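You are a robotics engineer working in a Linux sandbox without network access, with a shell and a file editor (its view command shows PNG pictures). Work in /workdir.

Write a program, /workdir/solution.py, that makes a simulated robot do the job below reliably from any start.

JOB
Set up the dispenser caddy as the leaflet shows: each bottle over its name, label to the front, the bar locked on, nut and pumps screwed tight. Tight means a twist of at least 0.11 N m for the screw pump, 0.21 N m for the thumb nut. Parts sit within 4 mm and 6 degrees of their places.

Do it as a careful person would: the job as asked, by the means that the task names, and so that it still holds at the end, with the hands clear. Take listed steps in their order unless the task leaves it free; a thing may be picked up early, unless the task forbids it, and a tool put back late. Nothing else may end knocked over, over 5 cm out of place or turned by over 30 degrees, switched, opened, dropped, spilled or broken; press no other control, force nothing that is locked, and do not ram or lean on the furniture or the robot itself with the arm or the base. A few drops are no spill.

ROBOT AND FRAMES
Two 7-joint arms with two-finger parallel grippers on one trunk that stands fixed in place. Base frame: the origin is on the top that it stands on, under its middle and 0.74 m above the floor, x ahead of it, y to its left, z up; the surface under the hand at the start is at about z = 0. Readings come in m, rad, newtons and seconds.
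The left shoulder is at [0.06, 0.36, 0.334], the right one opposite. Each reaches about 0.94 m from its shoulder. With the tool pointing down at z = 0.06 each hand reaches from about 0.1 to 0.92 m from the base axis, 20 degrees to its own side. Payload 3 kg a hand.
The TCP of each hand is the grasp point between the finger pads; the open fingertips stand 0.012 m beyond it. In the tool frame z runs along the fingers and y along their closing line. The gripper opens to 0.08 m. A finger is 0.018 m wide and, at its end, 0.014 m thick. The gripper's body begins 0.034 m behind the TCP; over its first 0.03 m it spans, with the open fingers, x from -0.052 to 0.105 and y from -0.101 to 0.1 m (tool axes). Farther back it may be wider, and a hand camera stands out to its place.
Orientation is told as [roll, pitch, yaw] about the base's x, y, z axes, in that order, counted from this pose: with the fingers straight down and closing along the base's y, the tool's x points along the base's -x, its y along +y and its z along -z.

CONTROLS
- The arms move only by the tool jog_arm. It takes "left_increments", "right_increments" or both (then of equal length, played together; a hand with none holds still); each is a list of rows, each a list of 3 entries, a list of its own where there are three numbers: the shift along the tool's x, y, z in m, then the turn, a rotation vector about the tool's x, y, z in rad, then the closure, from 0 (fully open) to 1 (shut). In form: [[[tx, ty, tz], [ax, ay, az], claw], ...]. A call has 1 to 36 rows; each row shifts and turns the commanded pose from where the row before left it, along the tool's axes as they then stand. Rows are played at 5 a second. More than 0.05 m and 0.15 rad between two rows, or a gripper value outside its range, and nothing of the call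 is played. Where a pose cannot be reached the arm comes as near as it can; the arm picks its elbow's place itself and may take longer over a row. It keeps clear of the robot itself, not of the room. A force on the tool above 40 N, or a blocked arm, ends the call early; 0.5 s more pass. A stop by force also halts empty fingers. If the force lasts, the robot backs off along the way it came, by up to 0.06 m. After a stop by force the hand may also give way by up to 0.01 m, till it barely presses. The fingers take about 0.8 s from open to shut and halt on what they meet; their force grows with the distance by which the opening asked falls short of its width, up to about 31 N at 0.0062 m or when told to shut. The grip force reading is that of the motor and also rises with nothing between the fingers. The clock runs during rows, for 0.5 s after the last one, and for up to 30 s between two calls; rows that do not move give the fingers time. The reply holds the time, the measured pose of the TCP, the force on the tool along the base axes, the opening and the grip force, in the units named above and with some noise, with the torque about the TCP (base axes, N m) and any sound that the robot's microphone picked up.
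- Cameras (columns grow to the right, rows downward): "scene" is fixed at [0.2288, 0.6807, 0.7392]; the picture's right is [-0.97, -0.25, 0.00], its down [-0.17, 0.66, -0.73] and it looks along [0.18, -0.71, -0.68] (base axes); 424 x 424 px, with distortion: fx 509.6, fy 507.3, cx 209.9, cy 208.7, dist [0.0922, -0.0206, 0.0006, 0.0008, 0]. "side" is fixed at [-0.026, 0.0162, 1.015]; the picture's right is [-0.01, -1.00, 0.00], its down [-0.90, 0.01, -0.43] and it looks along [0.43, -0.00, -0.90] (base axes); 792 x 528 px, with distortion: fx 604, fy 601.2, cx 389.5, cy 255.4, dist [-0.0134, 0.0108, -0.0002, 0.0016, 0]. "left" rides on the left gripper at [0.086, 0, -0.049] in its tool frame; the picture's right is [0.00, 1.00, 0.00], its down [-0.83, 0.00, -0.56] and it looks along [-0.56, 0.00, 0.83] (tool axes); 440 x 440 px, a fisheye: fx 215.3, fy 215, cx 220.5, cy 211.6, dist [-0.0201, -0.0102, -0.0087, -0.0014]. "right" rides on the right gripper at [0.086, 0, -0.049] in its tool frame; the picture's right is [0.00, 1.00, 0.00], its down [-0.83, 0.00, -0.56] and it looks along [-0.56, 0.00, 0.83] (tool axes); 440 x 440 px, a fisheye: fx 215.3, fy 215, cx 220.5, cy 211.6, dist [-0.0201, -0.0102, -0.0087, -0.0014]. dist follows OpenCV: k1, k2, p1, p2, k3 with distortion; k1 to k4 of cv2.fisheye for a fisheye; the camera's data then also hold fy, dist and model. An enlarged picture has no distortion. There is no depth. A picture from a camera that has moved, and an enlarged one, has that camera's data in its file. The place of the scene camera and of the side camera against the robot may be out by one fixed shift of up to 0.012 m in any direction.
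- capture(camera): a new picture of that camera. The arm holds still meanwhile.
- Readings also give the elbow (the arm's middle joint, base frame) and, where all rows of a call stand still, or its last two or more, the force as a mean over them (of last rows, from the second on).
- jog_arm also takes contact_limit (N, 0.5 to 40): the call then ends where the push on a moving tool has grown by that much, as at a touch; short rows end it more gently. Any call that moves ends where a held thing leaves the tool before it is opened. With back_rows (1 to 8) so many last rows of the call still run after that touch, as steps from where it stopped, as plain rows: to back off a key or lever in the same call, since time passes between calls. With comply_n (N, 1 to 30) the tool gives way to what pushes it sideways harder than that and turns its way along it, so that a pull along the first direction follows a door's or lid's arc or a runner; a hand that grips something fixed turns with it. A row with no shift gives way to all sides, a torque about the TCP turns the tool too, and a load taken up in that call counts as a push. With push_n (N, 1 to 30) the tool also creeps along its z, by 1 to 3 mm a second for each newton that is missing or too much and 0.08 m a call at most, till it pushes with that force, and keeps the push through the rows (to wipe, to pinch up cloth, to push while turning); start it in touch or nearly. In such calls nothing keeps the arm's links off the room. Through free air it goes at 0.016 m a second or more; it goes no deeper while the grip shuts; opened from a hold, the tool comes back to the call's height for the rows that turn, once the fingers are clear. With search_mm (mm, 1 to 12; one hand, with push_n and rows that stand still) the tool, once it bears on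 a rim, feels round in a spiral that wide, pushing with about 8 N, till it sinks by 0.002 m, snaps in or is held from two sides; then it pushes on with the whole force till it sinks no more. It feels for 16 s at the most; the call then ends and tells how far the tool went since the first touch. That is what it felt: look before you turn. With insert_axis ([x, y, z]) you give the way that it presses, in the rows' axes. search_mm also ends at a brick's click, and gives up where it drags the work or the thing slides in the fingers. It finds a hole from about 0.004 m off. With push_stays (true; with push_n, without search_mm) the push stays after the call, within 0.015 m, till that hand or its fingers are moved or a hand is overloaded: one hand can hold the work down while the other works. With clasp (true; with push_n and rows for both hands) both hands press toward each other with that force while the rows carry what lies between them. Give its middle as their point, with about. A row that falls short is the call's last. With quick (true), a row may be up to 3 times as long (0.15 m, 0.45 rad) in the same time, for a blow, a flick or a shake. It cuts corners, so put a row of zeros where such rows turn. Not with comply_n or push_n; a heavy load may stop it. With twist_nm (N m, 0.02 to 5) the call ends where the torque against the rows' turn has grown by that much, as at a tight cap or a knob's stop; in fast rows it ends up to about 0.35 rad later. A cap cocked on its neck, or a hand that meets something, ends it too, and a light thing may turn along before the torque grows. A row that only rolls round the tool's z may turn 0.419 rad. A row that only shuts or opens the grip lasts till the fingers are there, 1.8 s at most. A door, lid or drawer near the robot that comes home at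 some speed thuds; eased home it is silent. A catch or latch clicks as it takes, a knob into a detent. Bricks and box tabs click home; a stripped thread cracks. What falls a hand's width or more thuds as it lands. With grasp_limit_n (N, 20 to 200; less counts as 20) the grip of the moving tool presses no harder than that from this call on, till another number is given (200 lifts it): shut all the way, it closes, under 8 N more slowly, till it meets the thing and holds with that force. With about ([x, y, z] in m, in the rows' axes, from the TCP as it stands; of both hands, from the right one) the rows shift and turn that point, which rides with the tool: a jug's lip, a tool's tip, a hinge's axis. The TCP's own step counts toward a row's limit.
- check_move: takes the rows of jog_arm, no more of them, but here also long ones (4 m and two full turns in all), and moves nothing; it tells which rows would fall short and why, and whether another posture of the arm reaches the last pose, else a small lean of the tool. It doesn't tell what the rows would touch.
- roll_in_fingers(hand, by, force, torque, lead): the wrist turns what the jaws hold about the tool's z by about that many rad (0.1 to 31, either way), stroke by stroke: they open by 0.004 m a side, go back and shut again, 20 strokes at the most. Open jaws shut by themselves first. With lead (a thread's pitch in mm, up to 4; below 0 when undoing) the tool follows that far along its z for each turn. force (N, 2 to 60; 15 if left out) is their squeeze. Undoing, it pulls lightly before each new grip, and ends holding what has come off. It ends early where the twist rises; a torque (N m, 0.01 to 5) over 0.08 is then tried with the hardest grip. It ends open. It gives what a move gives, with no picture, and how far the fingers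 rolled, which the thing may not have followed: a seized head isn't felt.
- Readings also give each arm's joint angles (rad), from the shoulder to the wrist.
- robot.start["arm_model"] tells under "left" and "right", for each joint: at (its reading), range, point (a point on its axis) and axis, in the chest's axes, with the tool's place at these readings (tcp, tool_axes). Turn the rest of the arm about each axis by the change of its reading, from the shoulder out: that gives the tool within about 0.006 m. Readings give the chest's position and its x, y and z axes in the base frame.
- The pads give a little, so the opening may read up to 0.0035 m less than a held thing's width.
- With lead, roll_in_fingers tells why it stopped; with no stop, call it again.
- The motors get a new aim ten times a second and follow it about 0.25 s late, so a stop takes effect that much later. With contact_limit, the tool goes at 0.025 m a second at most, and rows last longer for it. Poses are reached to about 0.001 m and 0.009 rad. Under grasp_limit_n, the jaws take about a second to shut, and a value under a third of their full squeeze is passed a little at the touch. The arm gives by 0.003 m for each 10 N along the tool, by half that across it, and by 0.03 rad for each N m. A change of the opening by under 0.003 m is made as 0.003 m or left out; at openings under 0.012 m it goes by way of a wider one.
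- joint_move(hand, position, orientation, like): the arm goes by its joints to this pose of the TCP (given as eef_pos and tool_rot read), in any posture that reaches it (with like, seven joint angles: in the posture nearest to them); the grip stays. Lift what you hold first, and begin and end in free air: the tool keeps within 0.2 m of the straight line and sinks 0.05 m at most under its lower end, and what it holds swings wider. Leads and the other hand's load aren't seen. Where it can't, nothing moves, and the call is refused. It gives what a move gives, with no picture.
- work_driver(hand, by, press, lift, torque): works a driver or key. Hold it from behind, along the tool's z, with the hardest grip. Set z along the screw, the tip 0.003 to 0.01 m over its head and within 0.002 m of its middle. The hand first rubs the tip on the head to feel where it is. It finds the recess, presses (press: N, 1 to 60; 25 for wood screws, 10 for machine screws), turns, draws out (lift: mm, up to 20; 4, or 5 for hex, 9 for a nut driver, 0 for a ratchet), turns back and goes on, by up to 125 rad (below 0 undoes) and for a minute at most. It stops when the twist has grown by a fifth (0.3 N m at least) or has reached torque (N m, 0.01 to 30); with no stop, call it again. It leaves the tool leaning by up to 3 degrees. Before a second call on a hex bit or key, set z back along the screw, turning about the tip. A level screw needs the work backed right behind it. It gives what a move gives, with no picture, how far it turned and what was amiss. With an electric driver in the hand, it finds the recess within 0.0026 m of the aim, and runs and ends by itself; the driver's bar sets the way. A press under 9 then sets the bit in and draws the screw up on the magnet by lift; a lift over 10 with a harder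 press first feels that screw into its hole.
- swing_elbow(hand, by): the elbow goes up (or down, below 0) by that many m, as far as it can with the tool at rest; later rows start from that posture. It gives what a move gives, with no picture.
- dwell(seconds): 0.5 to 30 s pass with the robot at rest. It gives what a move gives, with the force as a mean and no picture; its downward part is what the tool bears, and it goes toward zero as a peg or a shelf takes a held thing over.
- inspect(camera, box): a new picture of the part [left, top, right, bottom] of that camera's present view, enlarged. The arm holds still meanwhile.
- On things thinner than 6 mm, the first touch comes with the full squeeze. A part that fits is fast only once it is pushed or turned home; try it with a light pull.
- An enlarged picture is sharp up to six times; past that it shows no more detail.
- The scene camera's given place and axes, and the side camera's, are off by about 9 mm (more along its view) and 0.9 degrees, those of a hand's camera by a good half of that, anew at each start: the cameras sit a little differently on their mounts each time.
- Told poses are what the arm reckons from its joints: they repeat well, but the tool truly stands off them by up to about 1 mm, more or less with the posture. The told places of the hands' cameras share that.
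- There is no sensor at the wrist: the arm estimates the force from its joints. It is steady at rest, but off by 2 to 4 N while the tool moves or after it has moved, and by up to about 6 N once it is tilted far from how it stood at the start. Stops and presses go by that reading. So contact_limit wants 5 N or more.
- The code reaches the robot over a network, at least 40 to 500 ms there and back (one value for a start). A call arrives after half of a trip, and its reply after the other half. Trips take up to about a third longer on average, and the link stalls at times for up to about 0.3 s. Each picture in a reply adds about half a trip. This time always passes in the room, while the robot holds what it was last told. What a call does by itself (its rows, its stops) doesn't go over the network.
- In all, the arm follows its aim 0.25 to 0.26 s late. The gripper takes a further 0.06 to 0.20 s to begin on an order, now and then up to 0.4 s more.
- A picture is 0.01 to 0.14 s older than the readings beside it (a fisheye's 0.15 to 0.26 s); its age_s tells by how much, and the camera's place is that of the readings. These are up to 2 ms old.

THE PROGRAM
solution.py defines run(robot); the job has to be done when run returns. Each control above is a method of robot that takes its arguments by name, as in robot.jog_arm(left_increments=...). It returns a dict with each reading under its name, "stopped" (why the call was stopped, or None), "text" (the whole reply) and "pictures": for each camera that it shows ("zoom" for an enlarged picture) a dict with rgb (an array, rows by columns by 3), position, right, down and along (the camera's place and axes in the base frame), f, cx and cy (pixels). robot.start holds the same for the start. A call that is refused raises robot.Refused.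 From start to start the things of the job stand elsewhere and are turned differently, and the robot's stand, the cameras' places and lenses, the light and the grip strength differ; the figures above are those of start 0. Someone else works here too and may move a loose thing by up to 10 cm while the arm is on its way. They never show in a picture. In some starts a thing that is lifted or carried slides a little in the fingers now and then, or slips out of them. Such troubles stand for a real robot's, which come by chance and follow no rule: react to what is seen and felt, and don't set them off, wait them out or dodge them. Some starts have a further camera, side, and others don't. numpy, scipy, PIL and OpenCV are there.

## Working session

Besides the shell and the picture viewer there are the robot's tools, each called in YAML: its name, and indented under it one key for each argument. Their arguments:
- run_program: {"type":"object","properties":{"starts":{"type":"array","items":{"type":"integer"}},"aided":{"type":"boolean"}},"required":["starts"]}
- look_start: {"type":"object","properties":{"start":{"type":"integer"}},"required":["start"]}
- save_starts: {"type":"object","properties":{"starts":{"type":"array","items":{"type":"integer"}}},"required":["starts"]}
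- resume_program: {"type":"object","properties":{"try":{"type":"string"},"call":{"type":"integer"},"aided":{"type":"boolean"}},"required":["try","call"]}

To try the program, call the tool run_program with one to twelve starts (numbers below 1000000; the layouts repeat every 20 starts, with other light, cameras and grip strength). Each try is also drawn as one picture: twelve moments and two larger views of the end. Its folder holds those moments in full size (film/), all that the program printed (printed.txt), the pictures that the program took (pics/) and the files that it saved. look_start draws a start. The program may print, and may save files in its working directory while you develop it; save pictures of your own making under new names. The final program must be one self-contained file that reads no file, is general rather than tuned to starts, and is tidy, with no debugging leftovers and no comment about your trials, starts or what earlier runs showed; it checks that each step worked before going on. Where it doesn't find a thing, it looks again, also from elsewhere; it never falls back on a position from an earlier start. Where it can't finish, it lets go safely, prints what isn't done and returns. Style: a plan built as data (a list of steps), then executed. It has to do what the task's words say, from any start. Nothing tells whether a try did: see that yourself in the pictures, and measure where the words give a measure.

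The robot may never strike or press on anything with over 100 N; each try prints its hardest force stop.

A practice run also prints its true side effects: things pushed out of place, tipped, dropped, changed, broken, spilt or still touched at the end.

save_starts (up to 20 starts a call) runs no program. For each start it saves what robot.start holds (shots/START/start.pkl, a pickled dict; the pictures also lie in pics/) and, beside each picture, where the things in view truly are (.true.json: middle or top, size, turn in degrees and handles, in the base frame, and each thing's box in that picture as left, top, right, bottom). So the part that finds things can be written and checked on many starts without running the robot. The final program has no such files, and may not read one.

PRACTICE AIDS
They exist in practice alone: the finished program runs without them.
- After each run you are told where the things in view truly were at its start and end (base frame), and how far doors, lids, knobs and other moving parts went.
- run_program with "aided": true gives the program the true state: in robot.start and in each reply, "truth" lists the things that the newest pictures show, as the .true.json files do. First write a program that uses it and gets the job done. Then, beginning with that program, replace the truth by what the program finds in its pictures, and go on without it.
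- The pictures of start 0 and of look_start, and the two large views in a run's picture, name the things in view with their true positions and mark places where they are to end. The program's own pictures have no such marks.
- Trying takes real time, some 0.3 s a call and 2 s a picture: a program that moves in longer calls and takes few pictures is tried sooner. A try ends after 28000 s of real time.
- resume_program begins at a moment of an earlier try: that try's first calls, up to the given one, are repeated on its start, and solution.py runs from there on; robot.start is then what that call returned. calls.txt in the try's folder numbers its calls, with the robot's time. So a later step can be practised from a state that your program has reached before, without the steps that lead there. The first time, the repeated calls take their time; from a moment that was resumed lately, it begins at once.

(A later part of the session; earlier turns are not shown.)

run_program:
  starts: [13]
  aided: true

```text
start 13: the program crashed; ended at 2 s after 1 calls; force stops 0; side effects: none; picture: runs/023_start13/film.png
truly, at the start (base frame, m): dispenser caddy middle [0.4, 0.004, 0.059], turned -120.0 degrees; shampoo bottle middle [0.317, 0.402, 0.056], turned -1.0 degrees; conditioner bottle middle [0.214, 0.265, 0.056], turned -105.0 degrees; body wash bottle middle [0.288, 0.292, 0.056], turned -12.0 degrees; locking bar middle [0.227, 0.097, 0.015], turned -101.0 degrees; screw pump middle [0.494, -0.188, 0.076], turned -99.0 degrees; screw pump middle [0.492, -0.254, 0.076], turned -91.0 degrees; screw pump middle [0.491, -0.319, 0.076], turned -83.0 degrees; thumb nut middle [0.304, -0.215, 0.011], turned -64.0 degrees; leaflet middle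 [0.619, 0.115, 0.133], turned -88.0 degrees; pump stand middle [0.501, -0.254, 0.047], turned -91.0 degrees
truly, at the end (base frame, m): dispenser caddy middle [0.4, 0.004, 0.059], turned -120.0 degrees; shampoo bottle middle [0.317, 0.402, 0.056], turned -1.0 degrees; conditioner bottle middle [0.214, 0.265, 0.056], turned -105.0 degrees; body wash bottle middle [0.288, 0.292, 0.056], turned -12.0 degrees; locking bar middle [0.227, 0.097, 0.015], turned -101.0 degrees; screw pump middle [0.494, -0.188, 0.076], turned -99.0 degrees; screw pump middle [0.492, -0.254, 0.076], turned -91.0 degrees; screw pump middle [0.491, -0.319, 0.076], turned -83.0 degrees; thumb nut middle [0.304, -0.215, 0.011], turned -64.0 degrees; pump stand middle [0.501, -0.254, 0.047], turned -91.0 degrees; leaflet middle [0.619, 0.115, 0.133], turned -88.0 degrees
Traceback (most recent call last):
  File "/workdir/dev/harness.py", line 109, in go
    try: run(P)
         ~~~^^^
  File "solution.py", line 1654, in run
    undone += [step.task.format(*names) for names in step.names] if undone else carry_out(job, step)
                                                                                ~~~~~~~~~^^^^^^^^^^^
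  File "solution.py", line 1640, in carry_out
    step.action(job, *waiting[0])
    ~~~~~~~~~~~^^^^^^^^^^^^^^^^^^
  File "solution.py", line 1519, in get_bearings
    arm.go([shifted(arm.pose, max(0.43 - arm.pose[2, 3], 0) * Z)])
    ~~~~~~^^^^^^^^^^^^^^^^^^^^^^^^^^^^^^^^^^^^^^^^^^^^^^^^^^^^^^^^
  File "solution.py", line 1045, in go
    stopped = self.move(path, pace or (CARRYING if self.held else BRISK), **limits)
  File "solution.py", line 1033, in move
    stopped = self.rig.call('jog_arm', **self.rows(now), **limits)['stopped']
              ~~~~~~~~~~~~~^^^^^^^^^^^^^^^^^^^^^^^^^^^^^^^^^^^^^^^
  File "solution.py", line 934, in call
    reply = getattr(self.robot, control)(**arguments)
  File "/workdir/dev/harness.py", line 30, in f
    s.n+=1
TypeError: unsupported operand type(s) for +=: 'function' and 'int'

During handling of the above exception, another exception occurred:

Traceback (most recent call last):
  File "/workdir/dev/harness.py", line 110, in go
    except Exception: g['out'](traceback.format_exc()); builtins.print(traceback.format_exc()[-600:])
                      ~~~~~~~~^^^^^^^^^^^^^^^^^^^^^^^^
  File "/workdir/dev/harness.py", line 60, in out
    def out(*a): builtins.print(f'[{P.n if P else 0:4d} {P.t if P else 0:5.0f} {time.time()-t0:4.0f}]',*a,file=F,flush=True)
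                                   ^^^^^^^^^^^^^^^^^^^^
TypeError: unsupported format string passed to function.__format__
```

```bash
cd /workdir && ls && wc -l src/*.py dev/*.py && cat build.sh && cat dev/harness.py
```

```text
__pycache__
build.sh
dev
dump.py
old
pics
runs
shots
solution.py
src
start0
v
   266 src/a_geom.py
   155 src/b_models.py
   294 src/c_vision.py
   162 src/d_find.py
   205 src/e_arm.py
   115 src/f_plan.py
   465 src/g_job.py
    95 dev/base.py
    36 dev/cls.py
    35 dev/col.py
    36 dev/col2.py
    70 dev/dims.py
    23 dev/dims2.py
     9 dev/dims3.py
   112 dev/harness.py
    12 dev/lib.py
    11 dev/mont.py
    18 dev/t1.py
     9 dev/t2.py
    11 dev/t3.py
    23 dev/t4.py
  2162 total
#!/bin/bash
# build.sh [final]
cd /workdir; cat src/[a-z]_*.py > solution.py
[ "$1" = final ] || printf "\n\nimport sys; sys.path.insert(0,'/workdir/dev'); import harness; run = harness.wrapped(globals())\n" >> solution.py
python3 -m py_compile solution.py && wc -l solution.py
"""dev only: wraps the program's namespace with logging; also replays logs offline"""
import pickle,time,os,sys,traceback,builtins,numpy as np,cv2
np.set_printoptions(precision=2,suppress=True,linewidth=220)
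TN={'caddy':'dispenser caddy','bar':'locking bar','nut':'thumb nut','pump':'screw pump'}
def pack(r):
    r=dict(r); r['pictures']={k:dict(p,rgb=cv2.imencode('.png',np.asarray(p['rgb']))[1]) for k,p in (r.get('pictures') or {}).items()}; return r
def unpack(r):
    r=dict(r); r['pictures']={k:dict(p,rgb=cv2.imdecode(p['rgb'],1)) for k,p in r['pictures'].items()}; return r
def records(path):
    with open(path,'rb') as f:
        while True:
            try: yield pickle.load(f)
            except (EOFError,pickle.UnpicklingError): return
class Stop(BaseException): pass
class Proxy:
    def __init__(s,robot,out,save=True):
        s.r=robot; s.Refused=robot.Refused; s.n=0; s.out=out; s.truth={}; s.t=0
        s.f=open('calls.pkl','wb') if save else None
        s.start=s.note('start',{},robot.start)
    def note(s,name,k,r):
        if s.f: pickle.dump((name,k,pack(r)),s.f); s.f.flush()
        if r.get('truth') and r.get('pictures'):
            for n in {t['name'] for t in r['truth']}:
                new=[t for t in r['truth'] if t['name']==n]
                s.truth[n]=new+([t for t in s.truth.get(n,[]) if all(np.linalg.norm(np.subtract(t['centre'],u['centre']))>.02 for u in new)][:3-len(new)] if n=='screw pump' else [])
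        s.t=r.get('t',s.t)
        return {k:v for k,v in r.items() if k!='truth'}
    def __getattr__(s,name):
        def f(**k):
            s.n+=1
            try: r=getattr(s.r,name)(**k)
            except s.Refused as e:
                s.out('REFUSED',name,e)
                if s.f: pickle.dump((name,k,dict(refused=str(e),pictures={})),s.f)
                raise
            if hasattr(s.r,'i'): s.n=s.r.i
            ex=[x for x in r['text'].split('\n') if x.strip() and not x.startswith(('left_','right_','chest','t:','head pan','truth')) and 'joints allow' not in x and 'every row' not in x]
            if ex and name not in('capture','inspect'):
                h=k.get('hand') or ('left' if 'left_increments' in k else 'right')
                s.out('   >',name,h[0],r.get(h+'_eef_pos'),r.get(h+'_contact_force'),' | '.join(ex).replace("the force on the tool changed by as much as was asked; the commanded pose now lies on the row's line, as far along as the tool got",'CONTACT')[:230])
            return s.note(name,k,r)
        return f
class Replay:
    class Refused(Exception): pass
    def __init__(s,path,stop=10**9):
        s.R=list(records(path)); s.i=0; s.start=unpack(s.R[0][2]); s.stop=stop
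    def __getattr__(s,name):
        def f(**k):
            while name!='check_move' and s.i+1<len(s.R) and s.R[s.i+1][0]=='check_move': s.i+=1
            if s.i+1>=min(len(s.R),s.stop+1): raise Stop('end of log')
            if s.R[s.i+1][0]!=name:
                if name=='check_move': return dict(text='every row is in reach')
                raise Stop(f'diverged at {s.i+1}: {name} vs {s.R[s.i+1][0]}')
            s.i+=1; r=s.R[s.i][2]
            if 'refused' in r: raise s.Refused(r['refused'])
            return unpack(r)
        return f
def instrument(g,robot,save=True,logfile='log.txt'):
    F=open(logfile,'w') if logfile else sys.stdout; t0=time.time(); P=None
    def out(*a): builtins.print(f'[{P.n if P else 0:4d} {P.t if P else 0:5.0f} {time.time()-t0:4.0f}]',*a,file=F,flush=True)
    P=Proxy(robot,out,save); g['P']=P; g['out']=out
    def pr(*a):
        out('##',*a)
        if save and not str(a[0]).startswith('done'): builtins.print(P.n,*a)
    g['print']=pr
    def err(item,pose=None):
        pose=item.pose if pose is None else pose
        if pose is None: return 'None'
        m=g['apply'](pose,item.shape.middle); T=P.truth.get(TN.get(item.name,item.name)); tilt=np.degrees(g['tilt_of'](pose)); yaw=np.degrees(g['heading'](pose[:3,0]))
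        s=f'{(pose[:3,3]*1e3).round(1)} y{yaw:.0f} t{tilt:.1f}'
        if T:
            t=min(T,key=lambda t:np.linalg.norm(t['centre']-m)); s+=f' err{((m-t["centre"])*1e3).round(1)} dy{(yaw-t["yaw"]+180)%360-180:.0f} T{t["tilt"]}'
        return s
    g['err']=err; last={}
    def wrap(owner,name,after=None,before=None):
        fn=owner[name] if isinstance(owner,dict) else getattr(owner,name)
        def w(*a,**k):
            if before: before(*a,**k)
            r=fn(*a,**k)
            if after: after(r,*a,**k)
            return r
        if isinstance(owner,dict): owner[name]=w
        else: setattr(owner,name,w)
    g['hook']=wrap; J=g['Job']; fs=lambda f:f's{f.support:.2f} o{f.outline:.2f}'
    wrap(J,'__init__',lambda r,j,*a:g.update(JOB=j))
    wrap(g,'settle',lambda r,*a:last.update(fit=r))
    wrap(g,'locate',lambda r,item,gs,views,sc:out(f' locate {item.name} v{len(views)}',fs(r),f'sc{r.score*1e4:.0f}',err(item,r.pose) if r.pose is not None else None))
    wrap(J,'confirm',lambda r,j,item,*a:(not r or not last['fit'].fair) and out(' confirm',item.name,r,fs(last['fit']),err(item)))
    fn=J.refit
    def refit(j,item,*a,**k):
        p0=item.pose
        try: fn(j,item,*a,**k)
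        finally: f=last['fit']; st=g['step_between'](p0,f.pose,p0[:3,3]); out(' refit',item.name,fs(f),'d',(st[:3]*1e3).round(1),np.degrees(st[3:]).round(1),err(item,f.pose))
    J.refit=refit
    wrap(g,'calibrate',lambda r,m,item,*a:out('calibrate',round(r*1e3,2),(m.error[:3,3]*1e3).round(1),(g['rotation_vector'](m.error[:3,:3])*1e3).round(1),err(item)))
    pat=[]
    wrap(g,'lettering',lambda r,*a:pat.append(None if r is None else round(float(r)*1e3,1)))
    wrap(g,'read_label',lambda r,b,*a:(out(' label',r,pat,err(b)),pat.clear()))
    def gr(grasp): return f'spot{(grasp[:3,3]*1e3).round(1)} z{grasp[:3,2].round(2)} x{grasp[:3,0].round(2)}'
    wrap(J,'plan_pick',lambda r,j,part,*a:out('PICK',part.name,r[0].side,gr(r[1]),'out',(r[3][-1]*1e3).round()))
    wrap(J,'set_down',lambda r,j,arm,pl:out('SET',arm.held.name,r,'z',round((arm.held.pose[2,3]-pl.pose[2,3])*1e3,1),'on',pl.anchor.name if pl.anchor else ('table',pl.pose[:3,3].round(2),pl.pose[2,2].round(1))))
    wrap(J,'turn',lambda r,j,part,*a:out('TURN',part.name,r[0].side,round(r[1],2),{k[0]:round(v,2) for k,v in j.screwed.items() if v}))
    wrap(g['Scene'],'find_table',lambda r,s,*a:out('table',round(s.left,3),round(s.right,3),round(s.back,3)))
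    return P
def wrapped(g):
    run=g['run']
    def go(robot):
        P=instrument(g,robot)
        try: run(P)
        except Exception: g['out'](traceback.format_exc()); builtins.print(traceback.format_exc()[-600:])
        g['out']('END')
    return go
```

```bash
cd /workdir && cat src/a_geom.py src/b_models.py
```

```text
"""Set up the dispenser caddy: bottles, locking bar, thumb nut and pumps.

The hand cameras find each thing by its coloured silhouette and then place it by its edges.
The job is a list of steps (PLAN, at the end); every step is checked before the next begins.
Lengths are in metres, angles in radians, poses are 4 x 4 matrices.
"""
import itertools
from dataclasses import dataclass, field, replace
from functools import cached_property, lru_cache

import cv2
import numpy as np
from scipy.optimize import least_squares
from scipy.spatial import ConvexHull
from scipy.spatial.transform import Rotation

# ------------------------------------------------------------------- poses

X, Y, Z = np.eye(3)
TURN = 2 * np.pi
HALF, QUARTER = TURN / 2, TURN / 4
DOWN = np.diag([-1.0, 1.0, -1.0])


def rotation(vector):
    return cv2.Rodrigues(np.array(vector, float))[0]


def rotation_vector(matrix):
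    return Rotation.from_matrix(matrix).as_rotvec()


def frame(position=(0, 0, 0), axes=None):
    pose = np.eye(4)
    pose[:3, 3] = position
    if axes is not None:
        pose[:3, :3] = axes
    return pose


def spin(vector):
    return frame(axes=rotation(vector))


def standing(position, yaw):
    return frame(position, rotation(yaw * Z))


def inverse(pose):
    return frame(-pose[:3, :3].T @ pose[:3, 3], pose[:3, :3].T)


def apply(pose, points):
    return np.asarray(points, float) @ pose[:3, :3].T + pose[:3, 3]


def shifted(pose, offset):
    return frame(pose[:3, 3] + offset, pose[:3, :3])


def nudged(pose, step, pivot):
    """The pose turned by step[3:] about a pivot and shifted by step[:3], in base axes."""
    turn = rotation(step[3:])
    return frame(pivot + turn @ (pose[:3, 3] - pivot) + step[:3], turn @ pose[:3, :3])


def step_between(a, b, pivot):
    """The step that nudges pose a into pose b."""
    change = b @ inverse(a)
    return np.r_[apply(change, pivot) - pivot, rotation_vector(change[:3, :3])]


def separation(a, b):
    """Distance and angle between two poses."""
    step = step_between(a, b, a[:3, 3])
    return np.linalg.norm(step[:3]), np.linalg.norm(step[3:])


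def between(a, b, length, angle):
    """Poses on the straight way from a (left out) to b, at most this length and angle apart."""
    step = step_between(a, b, a[:3, 3])
    count = int(max(np.linalg.norm(step[:3]) / length, np.linalg.norm(step[3:]) / angle)) + 1
    return [nudged(a, step * (i + 1) / count, a[:3, 3]) for i in range(count)]


def along_path(poses, length, angle):
    return [pose for a, b in zip(poses, poses[1:]) for pose in between(a, b, length, angle)]


def wrap(angle):
    return (angle + HALF) % TURN - HALF


def heading(vector):
    return np.arctan2(vector[1], vector[0])


def compass(angle):
    return np.array([np.cos(angle), np.sin(angle), 0.0])


def angles(count):
    return np.arange(count) * TURN / count


def tilt_of(pose):
    return np.arccos(np.clip(pose[2, 2], -1, 1))


def turn_onto(a, b):
    """The shortest rotation vector that takes one direction to another."""
    axis = np.cross(a, b)
    return unit(axis) * np.arctan2(np.linalg.norm(axis), a @ b)


def unit(vector):
    return vector / (np.linalg.norm(vector, axis=-1, keepdims=True) + 1e-12)


# ------------------------------------------------------------------ shapes


def edge_samples(a, b, one_face, other_face):
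    """Rows of point, direction and the normals of the two faces, about every 3 mm of an edge."""
    count = int(np.linalg.norm(b - a) / 0.003 + 0.6) or 1
    share = (np.arange(count)[:, None] + 0.5) / count
    return np.hstack([a + share * (b - a), np.tile(np.r_[unit(b - a), one_face, other_face], (count, 1))])


class Solid:
    """A convex body: the hull of some corners."""

    def __init__(self, corners, colour=None):
        self.corners, self.colour = np.array(corners, float), colour
        self.hull = ConvexHull(self.corners)
        planes = np.unique(self.hull.equations.round(6) + 0.0, axis=0)
        self.normals, self.offsets = planes[:, :3], planes[:, 3]
        self.middle = self.corners.mean(0)
        self.radius = np.linalg.norm(self.corners - self.middle, axis=1).max()

    def moved(self, pose):
        return Solid(apply(pose, self.corners), self.colour)

    def distance(self, points):
        """At most the true distance of each point; below zero inside."""
        return (points @ self.normals.T + self.offsets).max(-1)

    def entry(self, eye, rays, margin):
        """How far each unit ray runs until it enters the body, grown by a margin."""
        depth = np.full(len(rays), np.inf)
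        towards = self.middle - eye
        near = np.flatnonzero(towards @ towards - (rays @ towards) ** 2 < (self.radius + 2 * abs(margin)) ** 2)
        rate = rays[near] @ self.normals.T + 1e-12
        crossing = (margin - self.normals @ eye - self.offsets) / rate
        enter = np.where(rate < 0, crossing, -np.inf).max(1)
        leave = np.where(rate > 0, crossing, np.inf).min(1)
        depth[near] = np.where((enter < leave) & (enter > 0), enter, np.inf)
        return depth

    def edges(self):
        normals = self.hull.equations[:, :3]
        for face, (corners, neighbours) in enumerate(zip(self.hull.simplices, self.hull.neighbors)):
            for k, other in enumerate(neighbours):
                if other > face and normals[face] @ normals[other] < 0.9999:
                    yield edge_samples(*self.corners[np.delete(corners, k)], normals[face], normals[other])

    def skin(self, spacing):
        points = []
        for triangle in self.corners[self.hull.simplices]:
            count = int(np.linalg.norm(triangle - triangle[[1, 2, 0]], axis=1).max() / spacing) + 1
            i, j = np.triu_indices(count + 1)
            points.append(np.c_[i, j - i, count - j] / count @ triangle)
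        points = np.vstack([self.corners] + points)
        return points[np.unique((points / spacing).round(), axis=0, return_index=True)[1]]


def box(xs, ys, zs, colour=None, bevel=0.0):
    """A cuboid; each extent is a pair, or a single number for a half width."""
    low, high = np.array([extent if np.ndim(extent) else (-extent, extent) for extent in (xs, ys, zs)]).T
    signs = np.array(list(itertools.product((-1, 1), repeat=3)))
    corners = [(low + high) / 2 + signs * ((high - low) / 2 - bevel * (1 - axis)) for axis in np.eye(3)]
    return Solid(np.unique(np.vstack(corners), axis=0), colour)


def ring(radius, z, x=0.0, sides=24):
    return np.array([(x, 0, z) + radius * compass(angle) for angle in angles(sides)])


def lathe(profile, colour=None, x=0.0, sides=24):
    """A round body about an upright axis, from pairs of radius and height."""
    return Solid(np.vstack([ring(radius, z, x, sides) for radius, z in profile]), colour)


def rod(radius, bottom, top, colour=None, x=0.0, sides=24):
    return lathe([(radius, bottom), (radius, top)], colour, x, sides)


class Shape:
    """Solids, the rims of their openings (corners and facing, along z) and holes that one can see through.

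    A turned shape looks the same from all round its z.
    """

    def __init__(self, solids, rims=(), holes=(), spacing=0.004, turned=False):
        self.solids, self.rims, self.holes, self.spacing, self.turned = solids, rims, holes, spacing, turned
        self.corners = np.vstack([solid.corners for solid in self.solids])
        self.low, self.high = self.corners.min(0), self.corners.max(0)
        self.middle = (self.low + self.high) / 2
        self.radius = np.linalg.norm(self.corners - self.middle, axis=1).max()
        self.colours = list(dict.fromkeys(solid.colour for solid in self.solids))

    @cached_property
    def skin(self):
        points = np.vstack([solid.skin(self.spacing) for solid in self.solids])
        for corners, facing in self.rims:
            points = points[Solid(np.vstack([corners + 0.001 * facing, corners - 0.01 * facing])).distance(points) > 0]
        return points

    @cached_property
    def edge_table(self):
        rims = [edge_samples(corners[i - 1], corners[i], facing, 0 * Z)
                for corners, facing in self.rims for i in range(len(corners))]
        return np.vstack(rims + [edge for solid in self.solids for edge in solid.edges()])

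    def distance(self, points):
        return np.min([solid.distance(points) for solid in self.solids], 0)

    def entry(self, eye, rays, margin):
        return np.min([solid.entry(eye, rays, margin) for solid in self.solids], 0)

    def edges(self, eye):
        """Points and directions of the edges that an eye sees, and which of them are outlines."""
        points, along, one_face, other_face = np.split(self.edge_table, 4, axis=1)
        one, other = [np.sum((eye - points) * face, 1) > 0 for face in (one_face, other_face)]
        outline = one != other
        index = np.flatnonzero(outline | one & (np.sum(one_face * other_face, 1) < 0.85))
        depth = np.linalg.norm(points[index] - eye, axis=1)
        index = index[self.entry(eye, unit(points[index] - eye), -0.0002) > depth]
        return points[index], along[index], outline[index]


@dataclass(eq=False)
class Thing:
    shape: Shape
    pose: np.ndarray = None

    @property
    def middle(self):
        return apply(self.pose, self.shape.middle)

    @property
    def corners(self):
        return apply(self.pose, self.shape.corners)

    def entry(self, eye, rays, margin):
        return self.shape.entry(apply(inverse(self.pose), eye), rays @ self.pose[:3, :3], margin)


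def unhidden(eye, points, things, margin=-0.0003):
    rays, depth = unit(points - eye), np.linalg.norm(points - eye, axis=1)
    seen = np.ones(len(points), bool)
    for thing in things:
        seen[seen] = thing.entry(eye, rays[seen], margin) > depth[seen]
    return seen


# ------------------------------------------------------------------ models
# Each thing stands on its own z = 0; x runs along the caddy towards the post, -y is the front.

POCKETS = {'shampoo': -0.096, 'conditioner': -0.026, 'body wash': 0.044}
POST = 0.112
POCKET_FLOOR, CADDY_TOP, POST_TOP, BAR_TOP, STUD_TOP = 0.008, 0.024, 0.098, 0.104, 0.118
BAR_MIDDLE = 0.003
NUT_LOOSE, NUT_PITCH = 0.111, 0.00125
COLLAR_TIGHT, COLLAR_LOOSE, COLLAR_PITCH = 0.108, 0.114, 0.003
TUBE = 0.078
STAND_HOLES, STAND_TOP = (-0.065, 0.0, 0.065), 0.094
LABEL, LETTERED = ((-0.017, 0.017), (0.029, 0.066)), 0.012
BOTTLE_HALF = 0.023
REST_TOP = 0.012
PUMP_ROLL, PUMP_SLOPE = 1.17, 0.0
SHOULDERS = {'left': np.array([0.06, 0.36, 0.334]), 'right': np.array([0.06, -0.36, 0.334])}
CAMERA, CAMERA_SLANT = np.array([0.086, 0, -0.049]), 0.597


def square(half, z, x):
    return np.array([(x + i * half, j * half, z) for i, j in ((-1, -1), (1, -1), (1, 1), (-1, 1))])


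def caddy_shape():
    stud = lathe([(0.0039, POST_TOP), (0.0039, STUD_TOP - 0.001), (0.003, STUD_TOP)], 'brass', POST, 16)
    return Shape([box(0.13, 0.034, (0, CADDY_TOP), 'dark'), rod(0.008, CADDY_TOP, POST_TOP, 'brass', POST), stud],
                 [(square(0.0245, CADDY_TOP, x), Z) for x in POCKETS.values()])


def bottle_shape(colour):
    """The upright faces of a white bottle take on the colour of the table: they count as pale."""
    return Shape([box(BOTTLE_HALF, BOTTLE_HALF, (0, 0.090), 'pale' if colour == 'white' else colour, 0.0015),
                  lathe([(0.011, 0.090), (0.0114, 0.110), (0.0103, 0.112)], colour)], [(ring(0.0088, 0.112), Z)])


def bar_shape():
    holes = [(0.013, x - BAR_MIDDLE) for x in POCKETS.values()] + [(0.0048, POST - BAR_MIDDLE)]
    return Shape([box(0.123, 0.019, (0, 0.006), 'brass')],
                 [(ring(radius, z, x), facing) for radius, x in holes for z, facing in ((0, -Z), (0.006, Z))],
                 [ring(radius - 0.001, 0.003, x) for radius, x in holes])


def nut_shape():
    wheel = lathe([(0.014, 0.007), (0.0148, 0.008), (0.0148, 0.020), (0.014, 0.021)], 'brass')
    return Shape([wheel, rod(0.009, 0, 0.007, 'brass')], [(ring(0.0045, 0), -Z)], turned=True)


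def pump_shape():
    """Its z = 0 is the underside of the collar."""
    collar = lathe([(0.0146, 0), (0.0146, 0.0192), (0.0138, 0.020)], 'brass')
    head = lathe([(0.0085, 0.029), (0.0097, 0.0305), (0.0097, 0.0395), (0.0082, 0.041)], 'brass')
    spout = rod(0.0034, 0.008, 0.0305, 'brass', sides=12).moved(frame(0.0365 * Z, rotation(QUARTER * X)))
    nozzle = rod(0.003, 0.029, 0.0375, 'brass', sides=12).moved(frame(-0.030 * Y))
    return Shape([collar, rod(0.004, 0.020, 0.029, 'brass', sides=12), head, spout, nozzle,
                  rod(0.0025, -TUBE, 0, 'white', sides=12)], spacing=0.003)


def stand_shape():
    walls = [box(xs, 0.024, (0.008, 0.086), 'wood') for xs in ((-0.095, -0.086), (0.086, 0.095))]
    return Shape([box(0.095, 0.045, (0, 0.008), 'wood'), box(0.095, 0.024, (0.086, STAND_TOP), 'wood')] + walls,
                 [(ring(0.004, STAND_TOP, x, 12), Z) for x in STAND_HOLES])


def rest_shape():
    ends = [box(xs, 0.026, (0, 0.012), 'wood') for xs in ((-0.0745, -0.0665), (0.0665, 0.0745))]
    return Shape([box(0.0665, 0.004, (0, 0.012), 'wood')] + ends)


def leaflet_shape():
    outline = ((-0.096, 0), (0.089, 0.265), (0.096, 0))
    return Shape([Solid([(x, y, z) for x in (-0.21, 0.21) for y, z in outline], 'print')], spacing=0.01)


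@lru_cache(None)
def hand_shape(millimetres):
    """The gripper at an opening, in the tool's frame."""
    solids = [box(0.021, 0.101, (-0.055, -0.034)), box(0.032, 0.103, (-0.108, -0.048)),
              box((-0.052, -0.03), 0.03, (-0.092, -0.046)), box((0.074, 0.106), 0.015, (-0.078, -0.04)),
              box((0.03, 0.09), 0.009, (-0.13, -0.066)), rod(0.052, -0.26, -0.105, sides=12)]
    for side in (-1, 1):
        def slab(half, inner, outer, z):
            return [(x, side * (millimetres / 2000 + y), z) for x in (-half, half) for y in (inner, outer)]
        solids += [Solid(slab(0.009, 0, 0.014, 0.012) + slab(0.009, 0, 0.015, -0.007)),
                   Solid(slab(0.0095, 0.007, 0.016, -0.004) + slab(0.0105, 0.017, 0.032, -0.022)),
                   Solid(slab(0.0105, 0.011, 0.032, -0.022) + slab(0.0105, 0.011, 0.034, -0.036))]
    return Shape(solids)


def hand_at(pose, opening):
    return Thing(hand_shape(round(opening * 1000)), pose)


def limb(a, b, radius):
    return Thing(Shape([rod(radius, 0, np.linalg.norm(b - a), sides=8)]), frame(a, rotation(turn_onto(Z, b - a))))


def robot_body():
    """The feet of both arms and the mast between them."""
    foot = Shape([rod(0.07, 0, 0.42, sides=12), box((-0.155, 0.04), 0.095, (0, 0.11))], spacing=0.012)
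    mast = Shape([rod(0.055, 0, 0.04, sides=12), box((-0.04, 0.045), 0.035, (0, 0.7))], spacing=0.008)
    return [Thing(foot, frame(shoulder * (1, 1, 0))) for shoulder in SHOULDERS.values()] + [Thing(mast, frame())]


@dataclass(eq=False)
class Item(Thing):
    """A thing on the table, with what is known about finding and handling it."""
    name: str = ''
    rests: tuple = (frame(),)   # the poses in which it rests, but for their place and yaw
    twins: tuple = ()           # changes of its pose that are hard to tell from afar
    same: tuple = (frame(),)    # changes of its pose that leave its shape as it is
    spots: tuple = ()           # points at which it can be gripped
    sides: int = 0              # how many ways round its z the fingers can close on it
    width: float = 0.0          # its width between the fingers
    tries: int = 0              # how often it has been reached for

    @property
    def opening(self):
        return self.width + 0.011


def lying(shape, roll=0.0, slope=0.0):
    """The pose of a shape on the table, its z along -y."""
    pose = spin((QUARTER - slope) * X) @ spin(roll * Z)
    return shifted(pose, -apply(pose, shape.corners)[:, 2].min() * Z)


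def overturned(shape):
    return frame(shape.high[2] * Z, rotation(HALF * X))


def make_bottle(name, colour):
    shape = bottle_shape(colour)
    return Item(shape, name=name + ' bottle', rests=(frame(), lying(shape)), same=[spin(a * Z) for a in angles(4)],
                spots=[0.085 * Z, 0.07 * Z], sides=4, width=2 * BOTTLE_HALF)


def make_bar():
    shape = bar_shape()
    return Item(shape, name='bar', rests=(frame(), frame(REST_TOP * Z)), same=(frame(), overturned(shape)),
                twins=[frame(z * Z) @ spin(a * Z) for z in (0, -REST_TOP, REST_TOP) for a in (0, HALF)][1:],
                spots=[np.array([x, 0, 0.004]) for x in (0.006, -0.064, 0.075)], sides=2, width=0.038)


def make_nut():
    shape = nut_shape()
    return Item(shape, name='nut', rests=(frame(), overturned(shape), lying(shape)), twins=[overturned(shape)],
                spots=[0.0145 * Z, 0.0075 * Z], sides=12, width=0.03)


def make_pump():
    shape = pump_shape()
    return Item(shape, name='pump', rests=[lying(shape, roll, PUMP_SLOPE) for roll in (-PUMP_ROLL, PUMP_ROLL)],
                spots=[0.016 * Z, 0.01 * Z], sides=12, width=0.0295)
```

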